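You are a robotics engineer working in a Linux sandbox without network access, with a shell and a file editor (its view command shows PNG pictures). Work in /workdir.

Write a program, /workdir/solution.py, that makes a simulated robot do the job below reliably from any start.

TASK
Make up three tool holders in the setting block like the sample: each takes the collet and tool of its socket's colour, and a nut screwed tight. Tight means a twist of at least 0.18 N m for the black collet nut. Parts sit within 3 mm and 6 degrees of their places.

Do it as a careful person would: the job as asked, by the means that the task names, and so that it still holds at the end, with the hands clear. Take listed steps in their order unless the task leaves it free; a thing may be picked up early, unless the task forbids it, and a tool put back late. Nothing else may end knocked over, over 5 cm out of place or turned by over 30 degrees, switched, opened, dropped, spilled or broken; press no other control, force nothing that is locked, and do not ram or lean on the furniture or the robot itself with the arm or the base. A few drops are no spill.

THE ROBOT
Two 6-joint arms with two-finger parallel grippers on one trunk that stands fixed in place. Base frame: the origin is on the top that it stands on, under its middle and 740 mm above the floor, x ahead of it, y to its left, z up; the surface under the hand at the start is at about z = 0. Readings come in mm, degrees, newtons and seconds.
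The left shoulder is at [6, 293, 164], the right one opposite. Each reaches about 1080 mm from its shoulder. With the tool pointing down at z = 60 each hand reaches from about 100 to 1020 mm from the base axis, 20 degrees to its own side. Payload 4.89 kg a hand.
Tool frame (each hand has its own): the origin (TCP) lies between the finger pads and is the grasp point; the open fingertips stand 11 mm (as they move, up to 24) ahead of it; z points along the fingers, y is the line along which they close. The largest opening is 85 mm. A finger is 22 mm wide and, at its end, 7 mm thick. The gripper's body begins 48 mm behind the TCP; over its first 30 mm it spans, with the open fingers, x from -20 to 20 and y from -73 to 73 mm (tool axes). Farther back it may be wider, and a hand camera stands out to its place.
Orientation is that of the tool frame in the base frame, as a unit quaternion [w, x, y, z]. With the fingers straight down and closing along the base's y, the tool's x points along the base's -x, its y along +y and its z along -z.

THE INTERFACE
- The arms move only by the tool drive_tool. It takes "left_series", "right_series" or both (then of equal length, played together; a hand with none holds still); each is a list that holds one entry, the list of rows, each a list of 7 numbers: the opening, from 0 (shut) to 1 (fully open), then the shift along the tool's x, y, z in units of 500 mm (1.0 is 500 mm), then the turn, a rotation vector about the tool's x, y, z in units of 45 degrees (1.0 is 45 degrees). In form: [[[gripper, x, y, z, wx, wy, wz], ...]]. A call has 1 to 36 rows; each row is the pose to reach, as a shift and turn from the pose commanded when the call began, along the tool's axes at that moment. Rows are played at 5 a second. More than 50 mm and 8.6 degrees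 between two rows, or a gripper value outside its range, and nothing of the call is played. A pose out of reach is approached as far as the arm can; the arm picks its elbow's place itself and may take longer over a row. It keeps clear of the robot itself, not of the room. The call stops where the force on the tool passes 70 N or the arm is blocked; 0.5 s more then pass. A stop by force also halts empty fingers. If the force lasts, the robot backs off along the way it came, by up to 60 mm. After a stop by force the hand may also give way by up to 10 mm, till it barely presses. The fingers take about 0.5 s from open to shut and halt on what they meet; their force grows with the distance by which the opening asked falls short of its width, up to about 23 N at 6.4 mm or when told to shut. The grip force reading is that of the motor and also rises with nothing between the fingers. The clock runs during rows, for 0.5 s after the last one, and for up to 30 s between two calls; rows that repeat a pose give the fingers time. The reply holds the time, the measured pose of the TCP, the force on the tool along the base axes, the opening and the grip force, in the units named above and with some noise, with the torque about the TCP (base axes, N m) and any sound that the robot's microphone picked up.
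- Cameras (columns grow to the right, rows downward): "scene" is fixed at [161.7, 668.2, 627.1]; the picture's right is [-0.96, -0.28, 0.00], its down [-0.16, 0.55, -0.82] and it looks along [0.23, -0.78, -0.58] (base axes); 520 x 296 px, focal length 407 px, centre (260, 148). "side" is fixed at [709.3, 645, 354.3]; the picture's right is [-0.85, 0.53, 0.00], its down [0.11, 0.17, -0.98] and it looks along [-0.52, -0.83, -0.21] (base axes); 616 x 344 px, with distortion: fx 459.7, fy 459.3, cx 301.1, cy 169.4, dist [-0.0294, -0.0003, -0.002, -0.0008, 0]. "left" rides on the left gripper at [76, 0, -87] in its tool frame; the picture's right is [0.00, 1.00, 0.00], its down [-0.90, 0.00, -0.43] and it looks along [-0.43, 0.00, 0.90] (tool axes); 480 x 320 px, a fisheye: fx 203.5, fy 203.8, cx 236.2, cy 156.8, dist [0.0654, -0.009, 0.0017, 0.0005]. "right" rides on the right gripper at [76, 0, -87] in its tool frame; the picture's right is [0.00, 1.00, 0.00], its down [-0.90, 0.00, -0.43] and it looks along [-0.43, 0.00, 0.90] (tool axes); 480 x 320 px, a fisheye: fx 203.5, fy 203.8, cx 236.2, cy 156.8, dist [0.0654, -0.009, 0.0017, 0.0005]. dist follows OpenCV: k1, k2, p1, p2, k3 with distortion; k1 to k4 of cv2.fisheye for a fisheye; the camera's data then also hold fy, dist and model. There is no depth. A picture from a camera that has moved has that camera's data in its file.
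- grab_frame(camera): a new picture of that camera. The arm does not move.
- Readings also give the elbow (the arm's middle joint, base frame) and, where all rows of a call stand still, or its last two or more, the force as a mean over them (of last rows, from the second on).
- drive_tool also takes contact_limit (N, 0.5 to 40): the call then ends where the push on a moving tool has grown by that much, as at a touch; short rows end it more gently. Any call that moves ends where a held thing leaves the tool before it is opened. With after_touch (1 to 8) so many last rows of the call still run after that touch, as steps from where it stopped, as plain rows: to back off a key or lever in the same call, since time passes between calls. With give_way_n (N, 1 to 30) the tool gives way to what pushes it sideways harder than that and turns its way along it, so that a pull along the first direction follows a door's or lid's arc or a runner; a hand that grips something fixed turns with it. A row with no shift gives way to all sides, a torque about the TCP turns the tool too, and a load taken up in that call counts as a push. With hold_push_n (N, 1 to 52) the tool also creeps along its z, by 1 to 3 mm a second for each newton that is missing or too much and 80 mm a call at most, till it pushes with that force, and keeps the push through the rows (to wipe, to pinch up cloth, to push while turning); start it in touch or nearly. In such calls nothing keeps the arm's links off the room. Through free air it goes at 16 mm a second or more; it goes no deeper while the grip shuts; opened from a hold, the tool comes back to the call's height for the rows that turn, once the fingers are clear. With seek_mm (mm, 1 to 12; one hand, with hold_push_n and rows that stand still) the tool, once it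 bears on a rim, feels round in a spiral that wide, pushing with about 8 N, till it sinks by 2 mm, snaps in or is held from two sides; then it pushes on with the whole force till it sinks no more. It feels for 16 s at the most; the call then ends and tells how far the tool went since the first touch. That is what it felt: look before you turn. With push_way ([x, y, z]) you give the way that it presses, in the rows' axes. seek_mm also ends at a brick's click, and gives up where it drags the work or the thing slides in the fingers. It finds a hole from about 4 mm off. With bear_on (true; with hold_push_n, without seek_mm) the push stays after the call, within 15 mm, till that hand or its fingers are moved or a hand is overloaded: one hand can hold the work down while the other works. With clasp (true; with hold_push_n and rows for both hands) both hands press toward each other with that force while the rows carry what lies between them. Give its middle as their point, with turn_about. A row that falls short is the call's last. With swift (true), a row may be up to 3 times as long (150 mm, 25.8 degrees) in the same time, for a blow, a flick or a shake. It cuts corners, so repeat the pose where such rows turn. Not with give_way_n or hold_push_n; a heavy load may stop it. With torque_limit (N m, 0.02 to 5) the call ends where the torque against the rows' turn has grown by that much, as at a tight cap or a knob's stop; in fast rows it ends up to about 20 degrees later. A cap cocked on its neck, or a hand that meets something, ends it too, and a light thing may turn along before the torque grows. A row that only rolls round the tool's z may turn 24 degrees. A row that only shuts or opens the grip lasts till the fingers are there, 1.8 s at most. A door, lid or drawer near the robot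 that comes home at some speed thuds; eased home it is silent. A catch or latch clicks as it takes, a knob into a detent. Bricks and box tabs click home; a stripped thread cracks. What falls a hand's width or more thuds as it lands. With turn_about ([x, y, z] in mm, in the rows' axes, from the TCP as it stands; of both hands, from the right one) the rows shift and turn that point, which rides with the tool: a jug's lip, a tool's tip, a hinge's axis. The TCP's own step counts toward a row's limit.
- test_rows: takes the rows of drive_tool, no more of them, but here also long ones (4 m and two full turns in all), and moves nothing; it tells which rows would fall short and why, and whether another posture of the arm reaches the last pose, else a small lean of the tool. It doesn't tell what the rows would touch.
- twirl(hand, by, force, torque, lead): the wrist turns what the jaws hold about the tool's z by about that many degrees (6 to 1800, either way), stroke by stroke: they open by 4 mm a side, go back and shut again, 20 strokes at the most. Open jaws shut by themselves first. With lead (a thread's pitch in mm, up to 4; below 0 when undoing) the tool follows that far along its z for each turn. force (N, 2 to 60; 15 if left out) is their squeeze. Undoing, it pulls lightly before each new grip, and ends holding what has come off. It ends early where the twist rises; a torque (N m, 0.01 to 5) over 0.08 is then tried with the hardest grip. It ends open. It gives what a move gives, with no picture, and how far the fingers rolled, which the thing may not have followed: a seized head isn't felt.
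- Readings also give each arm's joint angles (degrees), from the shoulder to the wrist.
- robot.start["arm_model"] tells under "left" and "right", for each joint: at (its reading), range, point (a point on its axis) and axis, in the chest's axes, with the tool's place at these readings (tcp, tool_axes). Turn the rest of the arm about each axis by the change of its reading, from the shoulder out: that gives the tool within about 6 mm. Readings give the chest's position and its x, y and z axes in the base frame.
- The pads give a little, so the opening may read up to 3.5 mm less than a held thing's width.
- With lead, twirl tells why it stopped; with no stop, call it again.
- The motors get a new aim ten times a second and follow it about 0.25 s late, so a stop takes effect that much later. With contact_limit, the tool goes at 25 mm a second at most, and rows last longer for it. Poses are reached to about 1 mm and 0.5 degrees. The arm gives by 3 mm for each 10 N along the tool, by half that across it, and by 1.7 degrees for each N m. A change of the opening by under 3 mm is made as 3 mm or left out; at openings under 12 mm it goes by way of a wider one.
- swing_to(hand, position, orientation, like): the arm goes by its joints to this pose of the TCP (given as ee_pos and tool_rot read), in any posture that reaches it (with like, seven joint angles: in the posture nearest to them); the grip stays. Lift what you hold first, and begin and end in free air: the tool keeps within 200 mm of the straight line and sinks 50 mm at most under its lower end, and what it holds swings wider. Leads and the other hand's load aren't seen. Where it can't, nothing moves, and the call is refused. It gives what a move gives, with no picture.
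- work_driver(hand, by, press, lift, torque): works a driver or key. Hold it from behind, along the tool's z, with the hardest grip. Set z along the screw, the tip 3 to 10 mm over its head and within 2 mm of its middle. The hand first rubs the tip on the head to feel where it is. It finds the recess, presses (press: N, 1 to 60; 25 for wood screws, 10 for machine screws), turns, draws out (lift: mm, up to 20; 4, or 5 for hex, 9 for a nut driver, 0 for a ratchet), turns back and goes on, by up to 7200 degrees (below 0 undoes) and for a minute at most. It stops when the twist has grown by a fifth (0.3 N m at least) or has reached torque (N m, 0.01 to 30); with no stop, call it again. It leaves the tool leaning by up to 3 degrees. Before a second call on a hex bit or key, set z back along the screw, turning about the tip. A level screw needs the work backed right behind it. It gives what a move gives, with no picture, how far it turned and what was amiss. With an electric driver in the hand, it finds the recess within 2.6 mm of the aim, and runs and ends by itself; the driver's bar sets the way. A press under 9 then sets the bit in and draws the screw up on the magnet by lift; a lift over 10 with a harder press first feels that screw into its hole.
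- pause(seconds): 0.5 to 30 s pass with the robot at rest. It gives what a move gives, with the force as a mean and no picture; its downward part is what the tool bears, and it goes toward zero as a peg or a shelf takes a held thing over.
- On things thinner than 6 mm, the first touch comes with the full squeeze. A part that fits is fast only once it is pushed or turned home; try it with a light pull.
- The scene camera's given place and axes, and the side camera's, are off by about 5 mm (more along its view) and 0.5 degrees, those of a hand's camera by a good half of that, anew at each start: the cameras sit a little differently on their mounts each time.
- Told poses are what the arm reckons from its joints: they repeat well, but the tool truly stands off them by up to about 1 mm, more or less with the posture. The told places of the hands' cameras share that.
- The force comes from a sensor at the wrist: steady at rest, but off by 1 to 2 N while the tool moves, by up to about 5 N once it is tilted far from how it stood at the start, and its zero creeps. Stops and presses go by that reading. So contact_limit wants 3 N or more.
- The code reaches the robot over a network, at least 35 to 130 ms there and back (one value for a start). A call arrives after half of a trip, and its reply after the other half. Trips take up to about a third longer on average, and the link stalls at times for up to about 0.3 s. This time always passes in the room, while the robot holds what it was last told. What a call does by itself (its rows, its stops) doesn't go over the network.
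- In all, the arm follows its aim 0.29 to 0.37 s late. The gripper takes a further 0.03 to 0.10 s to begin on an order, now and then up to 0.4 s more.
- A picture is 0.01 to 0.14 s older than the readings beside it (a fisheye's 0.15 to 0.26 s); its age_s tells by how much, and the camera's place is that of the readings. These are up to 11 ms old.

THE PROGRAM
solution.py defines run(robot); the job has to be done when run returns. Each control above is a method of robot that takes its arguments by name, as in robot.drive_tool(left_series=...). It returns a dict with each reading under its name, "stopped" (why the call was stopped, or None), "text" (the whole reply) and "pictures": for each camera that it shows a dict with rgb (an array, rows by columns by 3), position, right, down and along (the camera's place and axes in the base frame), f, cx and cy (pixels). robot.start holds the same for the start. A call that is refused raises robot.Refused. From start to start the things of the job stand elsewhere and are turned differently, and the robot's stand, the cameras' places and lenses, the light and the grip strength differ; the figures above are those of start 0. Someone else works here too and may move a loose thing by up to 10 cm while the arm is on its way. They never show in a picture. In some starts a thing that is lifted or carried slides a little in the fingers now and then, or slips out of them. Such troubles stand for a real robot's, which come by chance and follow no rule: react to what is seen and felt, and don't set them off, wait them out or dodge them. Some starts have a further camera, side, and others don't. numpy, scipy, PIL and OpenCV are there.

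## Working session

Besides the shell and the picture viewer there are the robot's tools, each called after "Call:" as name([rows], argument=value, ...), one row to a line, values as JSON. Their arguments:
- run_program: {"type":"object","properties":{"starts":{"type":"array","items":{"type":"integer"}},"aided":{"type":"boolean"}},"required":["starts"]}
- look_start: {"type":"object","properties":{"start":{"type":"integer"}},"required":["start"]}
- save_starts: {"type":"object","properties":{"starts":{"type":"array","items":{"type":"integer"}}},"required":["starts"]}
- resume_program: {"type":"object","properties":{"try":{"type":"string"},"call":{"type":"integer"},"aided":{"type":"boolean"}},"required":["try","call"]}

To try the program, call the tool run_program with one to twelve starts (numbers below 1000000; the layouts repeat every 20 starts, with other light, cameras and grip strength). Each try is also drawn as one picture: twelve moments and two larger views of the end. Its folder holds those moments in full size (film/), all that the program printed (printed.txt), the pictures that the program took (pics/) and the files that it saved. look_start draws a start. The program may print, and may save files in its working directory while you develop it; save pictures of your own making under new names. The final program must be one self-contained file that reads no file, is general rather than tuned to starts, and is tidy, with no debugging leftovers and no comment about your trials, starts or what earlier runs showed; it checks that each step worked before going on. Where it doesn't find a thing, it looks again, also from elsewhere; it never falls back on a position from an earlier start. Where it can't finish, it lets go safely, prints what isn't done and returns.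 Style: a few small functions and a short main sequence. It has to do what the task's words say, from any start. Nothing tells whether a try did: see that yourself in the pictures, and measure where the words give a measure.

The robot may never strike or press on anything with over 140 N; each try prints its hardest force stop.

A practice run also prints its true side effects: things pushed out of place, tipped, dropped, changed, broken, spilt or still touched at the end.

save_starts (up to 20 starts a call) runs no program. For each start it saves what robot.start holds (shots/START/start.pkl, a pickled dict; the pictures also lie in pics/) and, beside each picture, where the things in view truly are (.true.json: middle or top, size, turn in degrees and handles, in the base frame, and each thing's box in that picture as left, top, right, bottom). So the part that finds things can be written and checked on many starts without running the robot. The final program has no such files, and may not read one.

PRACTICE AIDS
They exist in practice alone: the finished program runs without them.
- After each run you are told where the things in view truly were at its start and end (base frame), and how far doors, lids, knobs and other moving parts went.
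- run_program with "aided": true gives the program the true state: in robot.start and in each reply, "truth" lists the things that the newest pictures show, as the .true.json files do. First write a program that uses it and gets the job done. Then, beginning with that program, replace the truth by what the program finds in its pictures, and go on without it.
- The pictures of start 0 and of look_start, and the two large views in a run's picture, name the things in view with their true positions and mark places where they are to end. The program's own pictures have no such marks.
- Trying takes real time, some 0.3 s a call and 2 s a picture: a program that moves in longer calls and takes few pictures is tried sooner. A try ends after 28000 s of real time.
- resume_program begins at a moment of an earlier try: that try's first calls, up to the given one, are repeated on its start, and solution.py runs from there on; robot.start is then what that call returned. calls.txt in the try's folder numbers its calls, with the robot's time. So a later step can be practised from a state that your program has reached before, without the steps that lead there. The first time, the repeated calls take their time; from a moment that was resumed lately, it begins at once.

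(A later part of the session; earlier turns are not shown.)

Call:
run_program(starts=[396,416,381,382,384,387,389,391,392,395,397,398], aided=true)

```text
start 396: the program ran to its end; ended at 1008 s after 773 calls; force stops 0; side effects: none; picture: runs/028_start396/film.png
truly, at the start (base frame, mm): tool holder middle [345.0, 226.0, 37.0], turned -89.0 degrees; red collet middle [241.0, -434.0, 17.0], turned -174.0 degrees; red-banded drill middle [268.0, -305.0, 48.0], turned -57.0 degrees; tool holder middle [149.0, -22.0, 37.0], turned -88.0 degrees; blue collet middle [21.0, -313.0, 17.0], turned -65.0 degrees; blue-banded reamer middle [295.0, -347.0, 45.0], turned -57.0 degrees; tool holder middle [396.0, 71.0, 37.0], turned -170.0 degrees; yellow collet middle [407.0, -76.0, 10.0], turned -130.0 degrees; yellow-banded tap middle [241.0, -263.0, 42.0], turned -57.0 degrees; black collet nut middle [48.0, 279.0, 12.0], turned 148.0 degrees; black collet nut middle [297.0, -162.0, 12.0], turned 87.0 degrees; black collet nut middle [289.0, -52.0, 12.0], turned -97.0 degrees; lid middle [560.0, 420.0, 153.0], turned -90.0 degrees; penetrating oil can middle [560.0, 420.0, 81.0], turned -90.0 degrees; finished sample chuck middle [470.0, -80.0, 82.0], turned -90.0 degrees
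truly, at the end (base frame, mm): tool holder middle [200.0, -8.0, 45.0], turned -89.0 degrees; red collet middle [241.0, -434.0, 17.0], turned -174.0 degrees; red-banded drill middle [268.0, -305.0, 48.0], turned -57.0 degrees; tool holder middle [200.0, -152.0, 45.0], turned -90.0 degrees; blue collet middle [98.0, 9.0, 10.0], turned -163.0 degrees; blue-banded reamer middle [295.0, -347.0, 45.0], turned -57.0 degrees; tool holder middle [200.0, -80.0, 45.0], turned -90.0 degrees; yellow collet middle [200.0, -152.0, 77.0], turned 136.0 degrees; yellow-banded tap middle [241.0, -263.0, 42.0], turned -57.0 degrees; black collet nut middle [48.0, 279.0, 12.0], turned 148.0 degrees; black collet nut middle [297.0, -162.0, 12.0], turned 87.0 degrees; black collet nut middle [289.0, -52.0, 12.0], turned -97.0 degrees; holder rack middle [230.0, 190.0, 20.0], turned -90.0 degrees; finished sample chuck middle [470.0, -80.0, 82.0], turned -90.0 degrees
16 retries Not done, as the collet could not be fitted. Still to fit or tighten: yellow tap, nut, blue collet, blue reame  drift 3.4 real 1941

start 416: the program ran to its end; ended at 835 s after 640 calls; force stops 0; side effects: none; picture: runs/028_start416/film.png
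truly, at the start (base frame, mm): tool holder middle [345.0, 226.0, 37.0], turned -89.0 degrees; red collet middle [241.0, -434.0, 17.0], turned -174.0 degrees; red-banded drill middle [268.0, -305.0, 48.0], turned -57.0 degrees; tool holder middle [149.0, -22.0, 37.0], turned -88.0 degrees; blue collet middle [21.0, -313.0, 17.0], turned -65.0 degrees; blue-banded reamer middle [295.0, -347.0, 45.0], turned -57.0 degrees; tool holder middle [396.0, 71.0, 37.0], turned -170.0 degrees; yellow collet middle [407.0, -76.0, 10.0], turned -130.0 degrees; yellow-banded tap middle [241.0, -263.0, 42.0], turned -57.0 degrees; black collet nut middle [48.0, 279.0, 12.0], turned 148.0 degrees; black collet nut middle [297.0, -162.0, 12.0], turned 87.0 degrees; black collet nut middle [289.0, -52.0, 12.0], turned -97.0 degrees; lid middle [560.0, 420.0, 153.0], turned -90.0 degrees; penetrating oil can middle [560.0, 420.0, 81.0], turned -90.0 degrees; finished sample chuck middle [470.0, -80.0, 82.0], turned -90.0 degrees
truly, at the end (base frame, mm): tool holder middle [200.0, -8.0, 45.0], turned -90.0 degrees; red collet middle [200.0, -7.0, 77.0], turned 31.0 degrees; red-banded drill middle [200.0, -7.0, 104.0], turned 76.0 degrees; tool holder middle [200.0, -152.0, 45.0], turned -90.0 degrees; blue collet middle [201.0, -79.0, 77.0], turned -95.0 degrees; blue-banded reamer middle [201.0, -79.0, 101.0], turned 4.0 degrees; tool holder middle [200.0, -80.0, 45.0], turned -89.0 degrees; yellow collet middle [201.0, -151.0, 77.0], turned 136.0 degrees; yellow-banded tap middle [201.0, -151.0, 98.0], turned -28.0 degrees; black collet nut middle [200.0, -8.0, 90.0], turned 119.0 degrees; black collet nut middle [200.0, -152.0, 90.0], turned 102.0 degrees; black collet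 nut middle [200.0, -80.0, 90.0], turned -96.0 degrees; holder rack middle [230.0, 190.0, 20.0], turned -90.0 degrees; finished sample chuck middle [470.0, -80.0, 82.0], turned -90.0 degrees; tool stand middle [247.0, -318.0, 11.0], turned -57.0 degrees
3 retries All three tool holders are made up and tight.  drift 3.0 real 1721

start 381: the program ran to its end; ended at 1552 s after 1350 calls; force stops 0; side effects: pressed on wallx+ with the arm or base; picture: runs/028_start381/film.png
truly, at the start (base frame, mm): tool holder middle [342.0, 381.0, 37.0], turned 148.0 degrees; red collet middle [56.0, -284.0, 17.0], turned 79.0 degrees; red-banded drill middle [272.0, -228.0, 48.0], turned -106.0 degrees; tool holder middle [268.0, 194.0, 37.0], turned -83.0 degrees; blue collet middle [129.0, -84.0, 17.0], turned 179.0 degrees; blue-banded reamer middle [259.0, -276.0, 45.0], turned -106.0 degrees; tool holder middle [346.0, 80.0, 37.0], turned 46.0 degrees; yellow collet middle [440.0, -126.0, 17.0], turned 142.0 degrees; yellow-banded tap middle [286.0, -180.0, 42.0], turned -106.0 degrees; black collet nut middle [337.0, 279.0, 12.0], turned -82.0 degrees; black collet nut middle [151.0, 296.0, 12.0], turned 132.0 degrees; black collet nut middle [312.0, -16.0, 12.0], turned 21.0 degrees; lid middle [560.0, 570.0, 153.0], turned -90.0 degrees; penetrating oil can middle [560.0, 570.0, 81.0], turned -90.0 degrees; finished sample chuck middle [470.0, 70.0, 82.0], turned -90.0 degrees; holder rack middle [230.0, 340.0, 20.0], turned -90.0 degrees
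truly, at the end (base frame, mm): tool holder middle [200.0, 142.0, 45.0], turned 89.0 degrees; red collet middle [200.0, 142.0, 77.0], turned -75.0 degrees; red-banded drill middle [379.0, -255.0, 6.0], turned -27.0 degrees; tool holder middle [200.0, 70.0, 45.0], turned -90.0 degrees; blue collet middle [200.0, 70.0, 77.0], turned -167.0 degrees; blue-banded reamer middle [242.0, -202.0, 27.0], turned -147.0 degrees; tool holder middle [200.0, -2.0, 45.0], turned 89.0 degrees; yellow collet middle [200.0, -1.0, 77.0], turned 177.0 degrees; yellow-banded tap middle [200.0, -1.0, 98.0], turned -75.0 degrees; black collet nut middle [200.0, -2.0, 90.0], turned -82.0 degrees; black collet nut middle [91.0, 300.0, 12.0], turned 149.0 degrees; black collet nut middle [393.0, -87.0, 18.0], turned -150.0 degrees; tool stand middle [248.0, -221.0, 11.0], turned -106.0 degrees
25 retries Not done, as the reamer could not be fitted. Still to fit or tighten: blue reamer, nut, red drill, nut  drift 3.0 real 2639

start 382: the program ran to its end; ended at 745 s after 583 calls; force stops 0; side effects: none; picture: runs/028_start382/film.png
truly, at the start (base frame, mm): tool holder middle [154.0, 144.0, 37.0], turned 75.0 degrees; red collet middle [524.0, -354.0, 17.0], turned 36.0 degrees; red-banded drill middle [371.0, -412.0, 48.0], turned -93.0 degrees; tool holder middle [320.0, 9.0, 37.0], turned 58.0 degrees; blue collet middle [458.0, -76.0, 17.0], turned 136.0 degrees; blue-banded reamer middle [368.0, -462.0, 45.0], turned -93.0 degrees; tool holder middle [244.0, -50.0, 37.0], turned -46.0 degrees; yellow collet middle [368.0, -256.0, 17.0], turned -159.0 degrees; yellow-banded tap middle [374.0, -362.0, 42.0], turned -93.0 degrees; black collet nut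 middle [437.0, -226.0, 12.0], turned -162.0 degrees; black collet nut middle [408.0, 142.0, 12.0], turned -163.0 degrees; black collet nut middle [131.0, -306.0, 12.0], turned 94.0 degrees; finished sample chuck middle [570.0, -130.0, 82.0], turned -90.0 degrees; lid middle [660.0, 370.0, 153.0], turned -90.0 degrees; tool stand middle [346.0, -410.0, 11.0], turned -93.0 degrees; holder rack middle [330.0, 140.0, 20.0], turned -90.0 degrees
truly, at the end (base frame, mm): tool holder middle [300.0, -58.0, 45.0], turned 91.0 degrees; red collet middle [300.0, -57.0, 77.0], turned 81.0 degrees; red-banded drill middle [300.0, -57.0, 104.0], turned -31.0 degrees; tool holder middle [300.0, -130.0, 45.0], turned 91.0 degrees; blue collet middle [300.0, -130.0, 77.0], turned 135.0 degrees; blue-banded reamer middle [300.0, -130.0, 101.0], turned 29.0 degrees; tool holder middle [300.0, -202.0, 45.0], turned -90.0 degrees; yellow collet middle [299.0, -202.0, 77.0], turned 160.0 degrees; yellow-banded tap middle [299.0, -202.0, 98.0], turned -71.0 degrees; black collet nut middle [300.0, -202.0, 90.0], turned -148.0 degrees; black collet nut middle [300.0, -130.0, 90.0], turned -179.0 degrees; black collet nut middle [301.0, -57.0, 90.0], turned -179.0 degrees; holder rack middle [330.0, 140.0, 20.0], turned -90.0 degrees; finished sample chuck middle [570.0, -130.0, 82.0], turned -90.0 degrees; tool stand middle [346.0, -410.0, 11.0], turned -93.0 degrees
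3 retries All three tool holders are made up and tight.  drift 2.2 real 1537

start 384: the program ran to its end; ended at 1173 s after 828 calls; force stops 0; side effects: none; picture: runs/028_start384/film.png
truly, at the start (base frame, mm): tool holder middle [326.0, 207.0, 37.0], turned -60.0 degrees; red collet middle [361.0, -426.0, 17.0], turned -28.0 degrees; red-banded drill middle [303.0, -416.0, 48.0], turned -89.0 degrees; tool holder middle [76.0, -118.0, 37.0], turned 146.0 degrees; blue collet middle [181.0, -198.0, 17.0], turned 150.0 degrees; blue-banded reamer middle [304.0, -466.0, 45.0], turned -89.0 degrees; tool holder middle [354.0, 55.0, 37.0], turned -169.0 degrees; yellow collet middle [225.0, -529.0, 17.0], turned 22.0 degrees; yellow-banded tap middle [303.0, -366.0, 42.0], turned -89.0 degrees; black collet nut middle [398.0, -170.0, 12.0], turned 34.0 degrees; black collet nut middle [381.0, -287.0, 12.0], turned -161.0 degrees; black collet nut middle [310.0, -210.0, 12.0], turned 109.0 degrees; lid middle [610.0, 320.0, 153.0], turned -90.0 degrees; penetrating oil can middle [610.0, 320.0, 81.0], turned -90.0 degrees; finished sample chuck middle [520.0, -180.0, 82.0], turned -90.0 degrees; holder rack middle [280.0, 90.0, 20.0], turned -90.0 degrees
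truly, at the end (base frame, mm): tool holder middle [250.0, -108.0, 45.0], turned -90.0 degrees; red collet middle [251.0, -109.0, 77.0], turned 26.0 degrees; red-banded drill middle [250.0, -108.0, 104.0], turned -5.0 degrees; tool holder middle [250.0, -252.0, 45.0], turned 90.0 degrees; blue collet middle [251.0, -180.0, 77.0], turned -61.0 degrees; blue-banded reamer middle [252.0, -180.0, 101.0], turned -3.0 degrees; tool holder middle [250.0, -180.0, 45.0], turned -90.0 degrees; yellow collet middle [250.0, -252.0, 77.0], turned -30.0 degrees; yellow-banded tap middle [250.0, -252.0, 98.0], turned -60.0 degrees; black collet nut middle [250.0, -180.0, 90.0], turned 47.0 degrees; black collet nut middle [250.0, -252.0, 90.0], turned -146.0 degrees; black collet nut middle [251.0, -108.0, 90.0], turned -121.0 degrees; holder rack middle [280.0, 90.0, 20.0], turned -90.0 degrees; finished sample chuck middle [520.0, -180.0, 82.0], turned -90.0 degrees; tool stand middle [279.0, -417.0, 11.0], turned -89.0 degrees
6 retries All three tool holders are made up and tight.  drift 3.3 real 2258

start 387: the program ran to its end; ended at 926 s after 681 calls; force stops 0; side effects: none; picture: runs/028_start387/film.png
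truly, at the start (base frame, mm): tool holder middle [414.0, 91.0, 37.0], turned -62.0 degrees; red collet middle [420.0, -211.0, 17.0], turned -49.0 degrees; red-banded drill middle [327.0, -369.0, 48.0], turned -71.0 degrees; tool holder middle [247.0, -24.0, 37.0], turned -74.0 degrees; blue collet middle [411.0, -375.0, 17.0], turned -13.0 degrees; blue-banded reamer middle [343.0, -416.0, 45.0], turned -71.0 degrees; tool holder middle [235.0, 243.0, 37.0], turned -22.0 degrees; yellow collet middle [443.0, -418.0, 17.0], turned -74.0 degrees; yellow-banded tap middle [311.0, -321.0, 42.0], turned -71.0 degrees; black collet nut middle [226.0, -179.0, 12.0], turned 149.0 degrees; black collet nut middle [393.0, -86.0, 12.0], turned 72.0 degrees; black collet nut middle [535.0, -466.0, 12.0], turned -120.0 degrees; lid middle [660.0, 370.0, 153.0], turned -90.0 degrees; finished sample chuck middle [570.0, -130.0, 82.0], turned -90.0 degrees; penetrating oil can middle [660.0, 370.0, 81.0], turned -90.0 degrees; holder rack middle [330.0, 140.0, 20.0], turned -90.0 degrees
truly, at the end (base frame, mm): tool holder middle [300.0, -130.0, 45.0], turned -90.0 degrees; red collet middle [300.0, -59.0, 77.0], turned -60.0 degrees; red-banded drill middle [300.0, -58.0, 104.0], turned -10.0 degrees; tool holder middle [300.0, -202.0, 45.0], turned -91.0 degrees; blue collet middle [300.0, -131.0, 77.0], turned 21.0 degrees; blue-banded reamer middle [300.0, -131.0, 101.0], turned -99.0 degrees; tool holder middle [300.0, -58.0, 45.0], turned 90.0 degrees; yellow collet middle [301.0, -201.0, 77.0], turned -28.0 degrees; yellow-banded tap middle [300.0, -201.0, 98.0], turned 92.0 degrees; black collet nut middle [300.0, -202.0, 90.0], turned 134.0 degrees; black collet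 nut middle [300.0, -130.0, 90.0], turned 82.0 degrees; black collet nut middle [300.0, -58.0, 90.0], turned -60.0 degrees; holder rack middle [330.0, 140.0, 20.0], turned -90.0 degrees; finished sample chuck middle [570.0, -130.0, 82.0], turned -90.0 degrees; tool stand middle [303.0, -377.0, 11.0], turned -71.0 degrees
6 retries All three tool holders are made up and tight.  drift 2.4 real 1839

start 389: the program ran to its end; ended at 1181 s after 897 calls; force stops 0; side effects: none; picture: runs/028_start389/film.png
truly, at the start (base frame, mm): tool holder middle [448.0, -23.0, 37.0], turned -50.0 degrees; red collet middle [440.0, -139.0, 17.0], turned 87.0 degrees; red-banded drill middle [377.0, -288.0, 48.0], turned -99.0 degrees; tool holder middle [376.0, 48.0, 37.0], turned 122.0 degrees; blue collet middle [446.0, -92.0, 17.0], turned 81.0 degrees; blue-banded reamer middle [369.0, -337.0, 45.0], turned -99.0 degrees; tool holder middle [202.0, 6.0, 37.0], turned -51.0 degrees; yellow collet middle [107.0, -290.0, 17.0], turned -141.0 degrees; yellow-banded tap middle [385.0, -239.0, 42.0], turned -99.0 degrees; black collet nut middle [558.0, 106.0, 12.0], turned -131.0 degrees; black collet nut middle [156.0, 84.0, 12.0], turned -24.0 degrees; black collet nut middle [374.0, -132.0, 12.0], turned 137.0 degrees; lid middle [660.0, 470.0, 153.0], turned -90.0 degrees; penetrating oil can middle [660.0, 470.0, 81.0], turned -90.0 degrees; finished sample chuck middle [570.0, -30.0, 82.0], turned -90.0 degrees; tool stand middle [352.0, -284.0, 11.0], turned -99.0 degrees
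truly, at the end (base frame, mm): tool holder middle [300.0, 42.0, 45.0], turned -89.0 degrees; red collet middle [300.0, 41.0, 77.0], turned 115.0 degrees; red-banded drill middle [300.0, 41.0, 104.0], turned -57.0 degrees; tool holder middle [300.0, -30.0, 45.0], turned -89.0 degrees; blue collet middle [300.0, -31.0, 77.0], turned 92.0 degrees; blue-banded reamer middle [299.0, -31.0, 101.0], turned -54.0 degrees; tool holder middle [300.0, -102.0, 45.0], turned -90.0 degrees; yellow collet middle [301.0, -103.0, 77.0], turned -120.0 degrees; yellow-banded tap middle [301.0, -103.0, 98.0], turned -60.0 degrees; black collet nut middle [300.0, -30.0, 90.0], turned -131.0 degrees; black collet nut middle [44.0, 55.0, 12.0], turned 15.0 degrees; black collet nut middle [300.0, -102.0, 90.0], turned 152.0 degrees; holder rack middle [330.0, 240.0, 20.0], turned -90.0 degrees
17 retries Not done, as the nut could not be fitted. Still to fit or tighten: nut  drift 3.9 real 2141

start 391: the program ran to its end; ended at 1958 s after 1453 calls; force stops 0; side effects: none; picture: runs/028_start391/film.png
truly, at the start (base frame, mm): tool holder middle [139.0, 108.0, 37.0], turned 57.0 degrees; red collet middle [210.0, -380.0, 17.0], turned -1.0 degrees; red-banded drill middle [338.0, -468.0, 48.0], turned -78.0 degrees; tool holder middle [238.0, -169.0, 37.0], turned 70.0 degrees; blue collet middle [400.0, -348.0, 17.0], turned 116.0 degrees; blue-banded reamer middle [348.0, -517.0, 45.0], turned -78.0 degrees; tool holder middle [441.0, -9.0, 37.0], turned -153.0 degrees; yellow collet middle [220.0, -109.0, 17.0], turned 39.0 degrees; yellow-banded tap middle [328.0, -419.0, 42.0], turned -78.0 degrees; black collet nut middle [442.0, -91.0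, 12.0], turned -70.0 degrees; black collet nut middle [374.0, -169.0, 12.0], turned 105.0 degrees; black collet nut middle [449.0, -159.0, 12.0], turned 171.0 degrees; finished sample chuck middle [570.0, -180.0, 82.0], turned -90.0 degrees; holder rack middle [330.0, 90.0, 20.0], turned -90.0 degrees; lid middle [660.0, 320.0, 153.0], turned -90.0 degrees; tool stand middle [314.0, -473.0, 11.0], turned -78.0 degrees
truly, at the end (base frame, mm): tool holder middle [300.0, -108.0, 45.0], turned 90.0 degrees; red collet middle [301.0, -108.0, 77.0], turned 29.0 degrees; red-banded drill middle [338.0, -468.0, 48.0], turned -78.0 degrees; tool holder middle [300.0, -252.0, 45.0], turned 90.0 degrees; blue collet middle [300.0, -180.0, 77.0], turned 150.0 degrees; blue-banded reamer middle [350.0, -478.0, 27.0], turned -2.0 degrees; tool holder middle [300.0, -180.0, 45.0], turned -90.0 degrees; yellow collet middle [301.0, -251.0, 77.0], turned -151.0 degrees; yellow-banded tap middle [301.0, -251.0, 98.0], turned -62.0 degrees; black collet nut middle [442.0, -91.0, 12.0], turned -70.0 degrees; black collet nut middle [300.0, -252.0, 90.0], turned 90.0 degrees; black collet nut middle [449.0, -159.0, 12.0], turned 171.0 degrees; tool stand middle [314.0, -473.0, 11.0], turned -78.0 degrees; finished sample chuck middle [570.0, -180.0, 82.0], turned -90.0 degrees; holder rack middle [330.0, 90.0, 20.0], turned -90.0 degrees
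18 retries Not done, as the reamer could not be fitted. Still to fit or tighten: blue reamer, nut, red drill, nut  drift 3.9 real 3254

start 392: the program ran to its end; ended at 831 s after 580 calls; force stops 0; side effects: none; picture: runs/028_start392/film.png
truly, at the start (base frame, mm): tool holder middle [460.0, -143.0, 37.0], turned -174.0 degrees; red collet middle [418.0, -468.0, 17.0], turned 116.0 degrees; red-banded drill middle [257.0, -387.0, 48.0], turned -60.0 degrees; tool holder middle [257.0, 69.0, 37.0], turned 74.0 degrees; blue collet middle [413.0, -398.0, 17.0], turned 105.0 degrees; blue-banded reamer middle [282.0, -431.0, 45.0], turned -60.0 degrees; tool holder middle [434.0, 21.0, 37.0], turned -44.0 degrees; yellow collet middle [509.0, -295.0, 17.0], turned 52.0 degrees; yellow-banded tap middle [232.0, -344.0, 42.0], turned -60.0 degrees; black collet nut middle [444.0, 117.0, 12.0], turned -131.0 degrees; black collet nut middle [201.0, -72.0, 12.0], turned -59.0 degrees; black collet nut middle [183.0, -193.0, 12.0], turned 103.0 degrees; lid middle [660.0, 370.0, 153.0], turned -90.0 degrees; finished sample chuck middle [570.0, -130.0, 82.0], turned -90.0 degrees; penetrating oil can middle [660.0, 370.0, 81.0], turned -90.0 degrees; holder rack middle [330.0, 140.0, 20.0], turned -90.0 degrees
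truly, at the end (base frame, mm): tool holder middle [300.0, -202.0, 45.0], turned -89.0 degrees; red collet middle [300.0, -59.0, 77.0], turned 151.0 degrees; red-banded drill middle [299.0, -59.0, 104.0], turned -1.0 degrees; tool holder middle [300.0, -59.0, 45.0], turned 91.0 degrees; blue collet middle [300.0, -130.0, 77.0], turned 152.0 degrees; blue-banded reamer middle [299.0, -130.0, 101.0], turned -132.0 degrees; tool holder middle [300.0, -130.0, 45.0], turned -90.0 degrees; yellow collet middle [300.0, -202.0, 77.0], turned 48.0 degrees; yellow-banded tap middle [299.0, -202.0, 98.0], turned -30.0 degrees; black collet nut middle [300.0, -59.0, 90.0], turned -132.0 degrees; black collet nut middle [300.0, -130.0, 90.0], turned -74.0 degrees; black collet nut middle [300.0, -202.0, 90.0], turned 89.0 degrees; holder rack middle [330.0, 140.0, 20.0], turned -90.0 degrees; finished sample chuck middle [570.0, -130.0, 82.0], turned -90.0 degrees; tool stand middle [235.0, -400.0, 11.0], turned -60.0 degrees
5 retries All three tool holders are made up and tight.  drift 1.8 real 1601

start 395: the program ran to its end; ended at 739 s after 594 calls; force stops 0; side effects: none; picture: runs/028_start395/film.png
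truly, at the start (base frame, mm): tool holder middle [398.0, 141.0, 37.0], turned 89.0 degrees; red collet middle [360.0, -121.0, 17.0], turned 144.0 degrees; red-banded drill middle [261.0, -297.0, 48.0], turned -119.0 degrees; tool holder middle [550.0, 128.0, 37.0], turned -141.0 degrees; blue collet middle [349.0, -221.0, 17.0], turned 17.0 degrees; blue-banded reamer middle [237.0, -341.0, 45.0], turned -119.0 degrees; tool holder middle [449.0, -77.0, 37.0], turned -93.0 degrees; yellow collet middle [528.0, -187.0, 17.0], turned -106.0 degrees; yellow-banded tap middle [285.0, -253.0, 42.0], turned -119.0 degrees; black collet nut middle [531.0, 273.0, 12.0], turned 165.0 degrees; black collet nut middle [470.0, -302.0, 12.0], turned 165.0 degrees; black collet nut middle [372.0, -293.0, 12.0], turned 44.0 degrees; lid middle [660.0, 470.0, 153.0], turned -90.0 degrees; penetrating oil can middle [660.0, 470.0, 81.0], turned -90.0 degrees; finished sample chuck middle [570.0, -30.0, 82.0], turned -90.0 degrees; holder rack middle [330.0, 240.0, 20.0], turned -90.0 degrees
truly, at the end (base frame, mm): tool holder middle [300.0, -30.0, 45.0], turned 89.0 degrees; red collet middle [301.0, 42.0, 77.0], turned 180.0 degrees; red-banded drill middle [301.0, 42.0, 104.0], turned -75.0 degrees; tool holder middle [300.0, 42.0, 45.0], turned -90.0 degrees; blue collet middle [301.0, -30.0, 77.0], turned -28.0 degrees; blue-banded reamer middle [301.0, -30.0, 101.0], turned -75.0 degrees; tool holder middle [300.0, -102.0, 45.0], turned -91.0 degrees; yellow collet middle [301.0, -102.0, 77.0], turned -91.0 degrees; yellow-banded tap middle [300.0, -102.0, 98.0], turned -60.0 degrees; black collet nut middle [300.0, 42.0, 90.0], turned 151.0 degrees; black collet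 nut middle [300.0, -30.0, 90.0], turned -151.0 degrees; black collet nut middle [300.0, -102.0, 90.0], turned 74.0 degrees; holder rack middle [330.0, 240.0, 20.0], turned -90.0 degrees; finished sample chuck middle [570.0, -30.0, 82.0], turned -90.0 degrees; tool stand middle [239.0, -285.0, 11.0], turned -119.0 degrees
6 retries All three tool holders are made up and tight.  drift 2.2 real 1481

start 397: the program ran to its end; ended at 1164 s after 893 calls; force stops 0; side effects: none; picture: runs/028_start397/film.png
truly, at the start (base frame, mm): tool holder middle [214.0, 207.0, 37.0], turned -102.0 degrees; red collet middle [546.0, -319.0, 17.0], turned -34.0 degrees; red-banded drill middle [368.0, -375.0, 48.0], turned -88.0 degrees; tool holder middle [203.0, -48.0, 37.0], turned -63.0 degrees; blue collet middle [162.0, -311.0, 17.0], turned -21.0 degrees; blue-banded reamer middle [370.0, -425.0, 45.0], turned -88.0 degrees; tool holder middle [414.0, 181.0, 37.0], turned 56.0 degrees; yellow collet middle [443.0, -191.0, 17.0], turned 122.0 degrees; yellow-banded tap middle [365.0, -325.0, 42.0], turned -88.0 degrees; black collet nut middle [377.0, 10.0, 12.0], turned 4.0 degrees; black collet nut middle [319.0, -253.0, 12.0], turned 165.0 degrees; black collet nut middle [436.0, -78.0, 12.0], turned 47.0 degrees; lid middle [660.0, 420.0, 153.0], turned -90.0 degrees; finished sample chuck middle [570.0, -80.0, 82.0], turned -90.0 degrees; penetrating oil can middle [660.0, 420.0, 81.0], turned -90.0 degrees; holder rack middle [330.0, 190.0, 20.0], turned -90.0 degrees
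truly, at the end (base frame, mm): tool holder middle [300.0, -8.0, 45.0], turned -90.0 degrees; red collet middle [299.0, -7.0, 77.0], turned 151.0 degrees; red-banded drill middle [299.0, -7.0, 104.0], turned -28.0 degrees; tool holder middle [300.0, -152.0, 45.0], turned -89.0 degrees; blue collet middle [301.0, -80.0, 77.0], turned 5.0 degrees; blue-banded reamer middle [301.0, -80.0, 101.0], turned -27.0 degrees; tool holder middle [300.0, -80.0, 45.0], turned 90.0 degrees; yellow collet middle [301.0, -152.0, 77.0], turned -173.0 degrees; yellow-banded tap middle [300.0, -152.0, 98.0], turned -173.0 degrees; black collet nut middle [300.0, -8.0, 90.0], turned 0.0 degrees; black collet nut middle [300.0, -152.0, 90.0], turned 155.0 degrees; black collet nut middle [300.0, -80.0, 90.0], turned 67.0 degrees; holder rack middle [330.0, 190.0, 20.0], turned -90.0 degrees; finished sample chuck middle [570.0, -80.0, 82.0], turned -90.0 degrees; tool stand middle [343.0, -376.0, 11.0], turned -88.0 degrees
7 retries All three tool holders are made up and tight.  drift 3.6 real 2217

start 398: the program ran to its end; ended at 1855 s after 1427 calls; force stops 0; side effects: ts reamer on the floor; picture: runs/028_start398/film.png
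truly, at the start (base frame, mm): tool holder middle [448.0, 319.0, 37.0], turned 81.0 degrees; red collet middle [91.0, -266.0, 17.0], turned -5.0 degrees; red-banded drill middle [435.0, -349.0, 48.0], turned -91.0 degrees; tool holder middle [177.0, -54.0, 37.0], turned 58.0 degrees; blue collet middle [434.0, -230.0, 17.0], turned 140.0 degrees; blue-banded reamer middle [434.0, -399.0, 45.0], turned -91.0 degrees; tool holder middle [251.0, 151.0, 37.0], turned 13.0 degrees; yellow collet middle [297.0, -284.0, 17.0], turned -147.0 degrees; yellow-banded tap middle [435.0, -299.0, 42.0], turned -91.0 degrees; black collet nut middle [176.0, 28.0, 12.0], turned -20.0 degrees; black collet nut middle [531.0, 184.0, 12.0], turned -111.0 degrees; black collet nut middle [404.0, -42.0, 12.0], turned 25.0 degrees; lid middle [660.0, 420.0, 153.0], turned -90.0 degrees; finished sample chuck middle [570.0, -80.0, 82.0], turned -90.0 degrees; penetrating oil can middle [660.0, 420.0, 81.0], turned -90.0 degrees; holder rack middle [330.0, 190.0, 20.0], turned -90.0 degrees
truly, at the end (base frame, mm): tool holder middle [300.0, -8.0, 45.0], turned 92.0 degrees; red collet middle [300.0, -7.0, 77.0], turned 9.0 degrees; red-banded drill middle [435.0, -349.0, 48.0], turned -91.0 degrees; tool holder middle [300.0, -152.0, 45.0], turned 91.0 degrees; blue collet middle [300.0, -80.0, 77.0], turned 173.0 degrees; tool holder middle [300.0, -80.0, 45.0], turned -90.0 degrees; yellow collet middle [301.0, -152.0, 77.0], turned -119.0 degrees; yellow-banded tap middle [301.0, -151.0, 98.0], turned -59.0 degrees; black collet nut middle [300.0, -152.0, 90.0], turned -46.0 degrees; black collet nut middle [531.0, 184.0, 12.0], turned -111.0 degrees; black collet nut middle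 [557.0, -313.0, 18.0], turned 37.0 degrees; tool stand middle [410.0, -349.0, 11.0], turned -91.0 degrees; finished sample chuck middle [570.0, -80.0, 82.0], turned -90.0 degrees
17 retries Not done, as the reamer could not be fitted. Still to fit or tighten: blue reamer, nut, red drill, nut  drift 3.5 real 3052
```

```bash
cd /workdir; for s in 396 389; do echo == $s; grep -v "^FIX" runs/028_start$s/log.txt | grep -A60 "DROP" | grep -v "insert\|  in " | cut -c1-150 | tail -62 | awk '!s[substr($0,1,22)]++' | head -22; done; echo; grep -B8 -A3 "blocked" runs/028_start381/log.txt | cut -c1-200 | head -40
```

```text
== 396
DROP collet [44.1 -185.9 170.1 77.5 23.2]
Trying again: dropped on purpose
STOCK #66 3 views, real 1 gone [] missing []
     new collet/blue [95.0 -7.0 6.7] lean 83 hd 77 0.41
   refit #69 collet/blue [94.7 -6.2 8.1] lean 83 hd 75 m 0.42  [err [0.9 0.6 0.1] true tilt 83 yaw -163.0] real 0
Trying again: there is no clear grasp of the collet
STOCK #72 3 views, real 2 gone [] missing []
   refit #75 collet/blue [94.6 -6.2 8.1] lean 83 hd 75 m 0.42  [err [0.9 0.6 0.1] true tilt 83 yaw -163.0] real 0
STOCK #78 3 views, real 2 gone [] missing []
   refit #81 collet/blue [94.1 -6.0 8.1] lean 83 hd 74 m 0.43  [err [0.6 0.7 0.1] true tilt 83 yaw -163.0] real 0
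STOCK #84 3 views, real 2 gone [] missing []
   refit #87 collet/blue [94.3 -6.0 8.1] lean 83 hd 74 m 0.43  [err [0.7 0.8 0.1] true tilt 83 yaw -163.0] real 0
STOCK #90 3 views, real 1 gone [] missing []
   refit #93 collet/blue [94.8 -5.9 8.1] lean 83 hd 75 m 0.43  [err [1.0 0.9 0.1] true tilt 83 yaw -163.0] real 0
STOCK #96 3 views, real 1 gone [] missing []
   refit #99 collet/blue [94.8 -6.3 8.1] lean 83 hd 75 m 0.43  [err [1.0 0.5 0.1] true tilt 83 yaw -163.0] real 0
STOCK #102 3 views, real 2 gone [] missing []
   refit #105 collet/blue [94.8 -6.4 8.1] lean 83 hd 75 m 0.43  [err [1.0 0.4 0.1] true tilt 83 yaw -163.0] real 0
STOCK #108 3 views, real 1 gone [] missing []
   refit #111 collet/blue [94.5 -6.2 8.1] lean 83 hd 75 m 0.43  [err [0.8 0.6 0.1] true tilt 83 yaw -163.0] real 0
STOCK #114 3 views, real 1 gone [] missing []
   refit #117 collet/blue [94.6 -6.2 8.1] lean 83 hd 75 m 0.42  [err [1.0 0.6 0.1] true tilt 83 yaw -163.0] real 0
== 389
   refit #44 reamer/blue [369.5 -338.8 4.0] lean 0 hd 0 m 0.48  [err [0.5 -1.8 -0.5] true tilt 0 yaw -99.0] real 0
   refit #45 reamer/blue [369.8 -338.6 4.0] lean 0 hd 0 m 0.7  [err [0.8 -1.6 -0.5] true tilt 0 yaw -99.0] real 0
PICK nut [156.6 83.5 -0.8] lean 0 hd 0 [156.6 83.5 29.2 15.0 0.0] fits open 54.32 t 439.0 real 3
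   refit #47 nut [156.1 83.5 0.0] lean 0 hd 0 m 0.54  [err [0.1 -0.5 -0.5] true tilt 0 yaw -24.0] real 0
   refit #48 nut [156.4 83.6 0.0] lean 0 hd 0 m 0.45  [err [0.4 -0.4 -0.5] true tilt 0 yaw -24.0] real 0
DROP nut [156.4 83.6 90.0 15.0 19.2]
Trying again: dropped on purpose
STOCK #51 3 views, real 1 gone [] missing [('nut', None)]
STOCK #58 10 views, real 2 gone [] missing []
     new nut [43.4 70.2 15.5] lean 90 hd -81 0.55
   refit #61 nut [559.3 104.6 0.0] lean 0 hd 0 m 0.44  [err [1.3 -1.4 -0.5] true tilt 0 yaw -131.0] real 0
PICK nut [559.3 104.6 0.0] lean 0 hd 0 [559.3 104.6 30.0 255.0 0.0] fits open 54.32 t 516.9 real 2
   refit #62 nut [559.3 104.7 0.0] lean 0 hd 0 m 0.68  [err [1.3 -1.3 -0.5] true tilt 0 yaw -131.0] real 0
   refit #63 nut [559.4 104.6 0.0] lean 0 hd 0 m 0.5  [err [1.4 -1.4 -0.5] true tilt 0 yaw -131.0] real 0
PICK drill/red [377.4 -289.2 3.1] lean 0 hd 0 [377.4 -289.2 65.5 210.0 0.0] fits open 29.97 t 547.2 real 4
   refit #65 drill/red [378.2 -289.2 4.0] lean 0 hd 0 m 0.48  [err [1.2 -1.2 -0.5] true tilt 0 yaw -99.0] real 0
   refit #66 drill/red [377.9 -289.1 4.0] lean 0 hd 0 m 0.42  [err [0.9 -1.1 -0.5] true tilt 0 yaw -99.0] real 0
   refit #69 nut [44.4 54.4 0.0] lean 0 hd 0 m 0.55  [err [0.4 -0.6 -0.5] true tilt 0 yaw 15.0] real 0
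Trying again: there is no clear grasp of the nut
STOCK #72 3 views, real 1 gone [] missing []
     new nut [59.4 56.4 14.2] lean 90 hd -173 0.52
   refit #75 nut [44.6 54.5 0.0] lean 0 hd 0 m 0.53  [err [0.6 -0.5 -0.5] true tilt 0 yaw 15.0] real 0

STOCK #69 8 views, real 3 gone [] missing []
     new collet/red [51.8 -280.2 8.2] lean 83 hd 84 0.34
   refit #70 collet/red [53.5 -280.5 8.1] lean 83 hd 85 m 0.34  [err [0.8 0.8 0.1] true tilt 83 yaw 12.0] real 0
PICK collet/red [53.5 -280.5 8.1] lean 83 hd 85 [56.4 -244.1 30.8 85.5 38.0] fits open 40.0 t 530.8 real 11
   refit #71 collet/red [52.9 -280.9 8.1] lean 83 hd 86 m 0.42  [err [-0.1 0.5 0.1] true tilt 83 yaw 12.0] real 0
   refit #72 collet/red [52.4 -280.8 8.1] lean 83 hd 86 m 0.4  [err [-0.5 0.6 0.1] true tilt 83 yaw 12.0] real 0
   STOP the held thing left the tool; the comman at [55.3 -244.3 89.7 85.9 38.0] aim [54.9 -244.3 90.8 86.0 38.0] F [0.9 0.0 -0.6] w 0.0 t 540.2 call 403
Trying again: the held thing left the tool
   STOP the arm was blocked (forearm on somethin at [55.1 -232.0 129.7 85.9 37.8] aim [55.3 -244.3 149.7 85.9 38.0] F [0.7 -0.9 -0.2] w 12.2 t 543.5 call 405
Trying again: the arm was blocked (forearm on something outside)
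   STOP the arm was blocked (forearm on somethin at [55.2 -231.9 151.9 85.8 37.8] aim [55.1 -232.0 189.7 85.9 37.8] F [1.0 -0.8 -0.4] w 24.0 t 545.8 call 407
Trying again: the arm was blocked (forearm on something outside)
STOCK #75 3 views, real 2 gone [] missing []
     new collet/red [53.8 -278.8 8.1] lean 83 hd 83 0.28
   refit #76 collet/red [53.2 -279.6 8.1] lean 83 hd 84 m 0.36  [err [-1.0 0.6 0.1] true tilt 83 yaw 53.0] real 0
--
      in True [0.0 -0.3 0.4 0.0 0.0]
PICK reamer/blue [259.0 -275.8 3.1] lean 0 hd 0 [259.0 -275.8 65.5 300.0 0.0] fits open 27.98 t 908.2 real 5
   refit #122 reamer/blue [259.7 -276.3 4.0] lean 0 hd 0 m 0.38  [err [0.7 -0.3 -0.5] true tilt 0 yaw -106.0] real 0
   refit #123 reamer/blue [259.7 -276.1 4.0] lean 0 hd 0 m 0.82  [err [0.7 -0.1 -0.5] true tilt 0 yaw -106.0] real 0
DROP reamer [271.0 -241.1 222.1 -53.1 -15.9]
Trying again: dropped on purpose
STOCK #126 3 views, real 3 gone [] missing [('reamer', 'blue')]
STOCK #133 10 views, real 4 gone [] missing [('reamer', 'blue')]
   STOP the arm was blocked (forearm on somethin at [395.9 -467.0 269.4 -23.0 6.4] aim [300.0 -560.0 260.0 -30.0 15.0] F [-0.4 0.3 0.9] w 85.1 t 973.6 call 774
Trying again: the arm was blocked (forearm on something outside)
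STOCK #136 3 views, real 0 gone [] missing []
     new reamer/blue [240.9 -220.8 0.0] lean 0 hd 0 0.21
Trying again: the reamer is not where it was
STOCK #142 3 views, real 2 gone [] missing [('reamer', 'blue')]
STOCK #149 10 views, real 5 gone [] missing [('reamer', 'blue')]
   STOP the arm was blocked (forearm on somethin at [397.8 -454.3 268.0 -22.4 6.5] aim [300.0 -560.0 260.0 -30.0 15.0] F [-0.1 -0.6 0.9] w 85.1 t 1059.3 call 860
Trying again: the arm was blocked (forearm on something outside)
STOCK #152 3 views, real 1 gone [] missing []
     new reamer/blue [248.4 -149.7 23.2] lean 90 hd -107 0.29
   refit #155 drill/red [272.4 -228.1 4.0] lean 0 hd 0 m 0.5  [err [0.4 -0.1 -0.5] true tilt 0 yaw -106.0] real 0
--
   refit #157 drill/red [272.5 -228.1 4.0] lean 0 hd 0 m 0.44  [err [0.5 -0.1 -0.5] true tilt 0 yaw -106.0] real 0
   STOP the force on the tool changed by as much at [399.6 -249.8 38.3 -119.9 -56.1] aim [400.0 -250.0 35.8 -120.0 -56.0] F [0.4 -1.7 0.4] w 12.2 t 1114.8 call 911
   SET DOWN at [399.6 -249.8 98.3 -119.9 -56.1]
```

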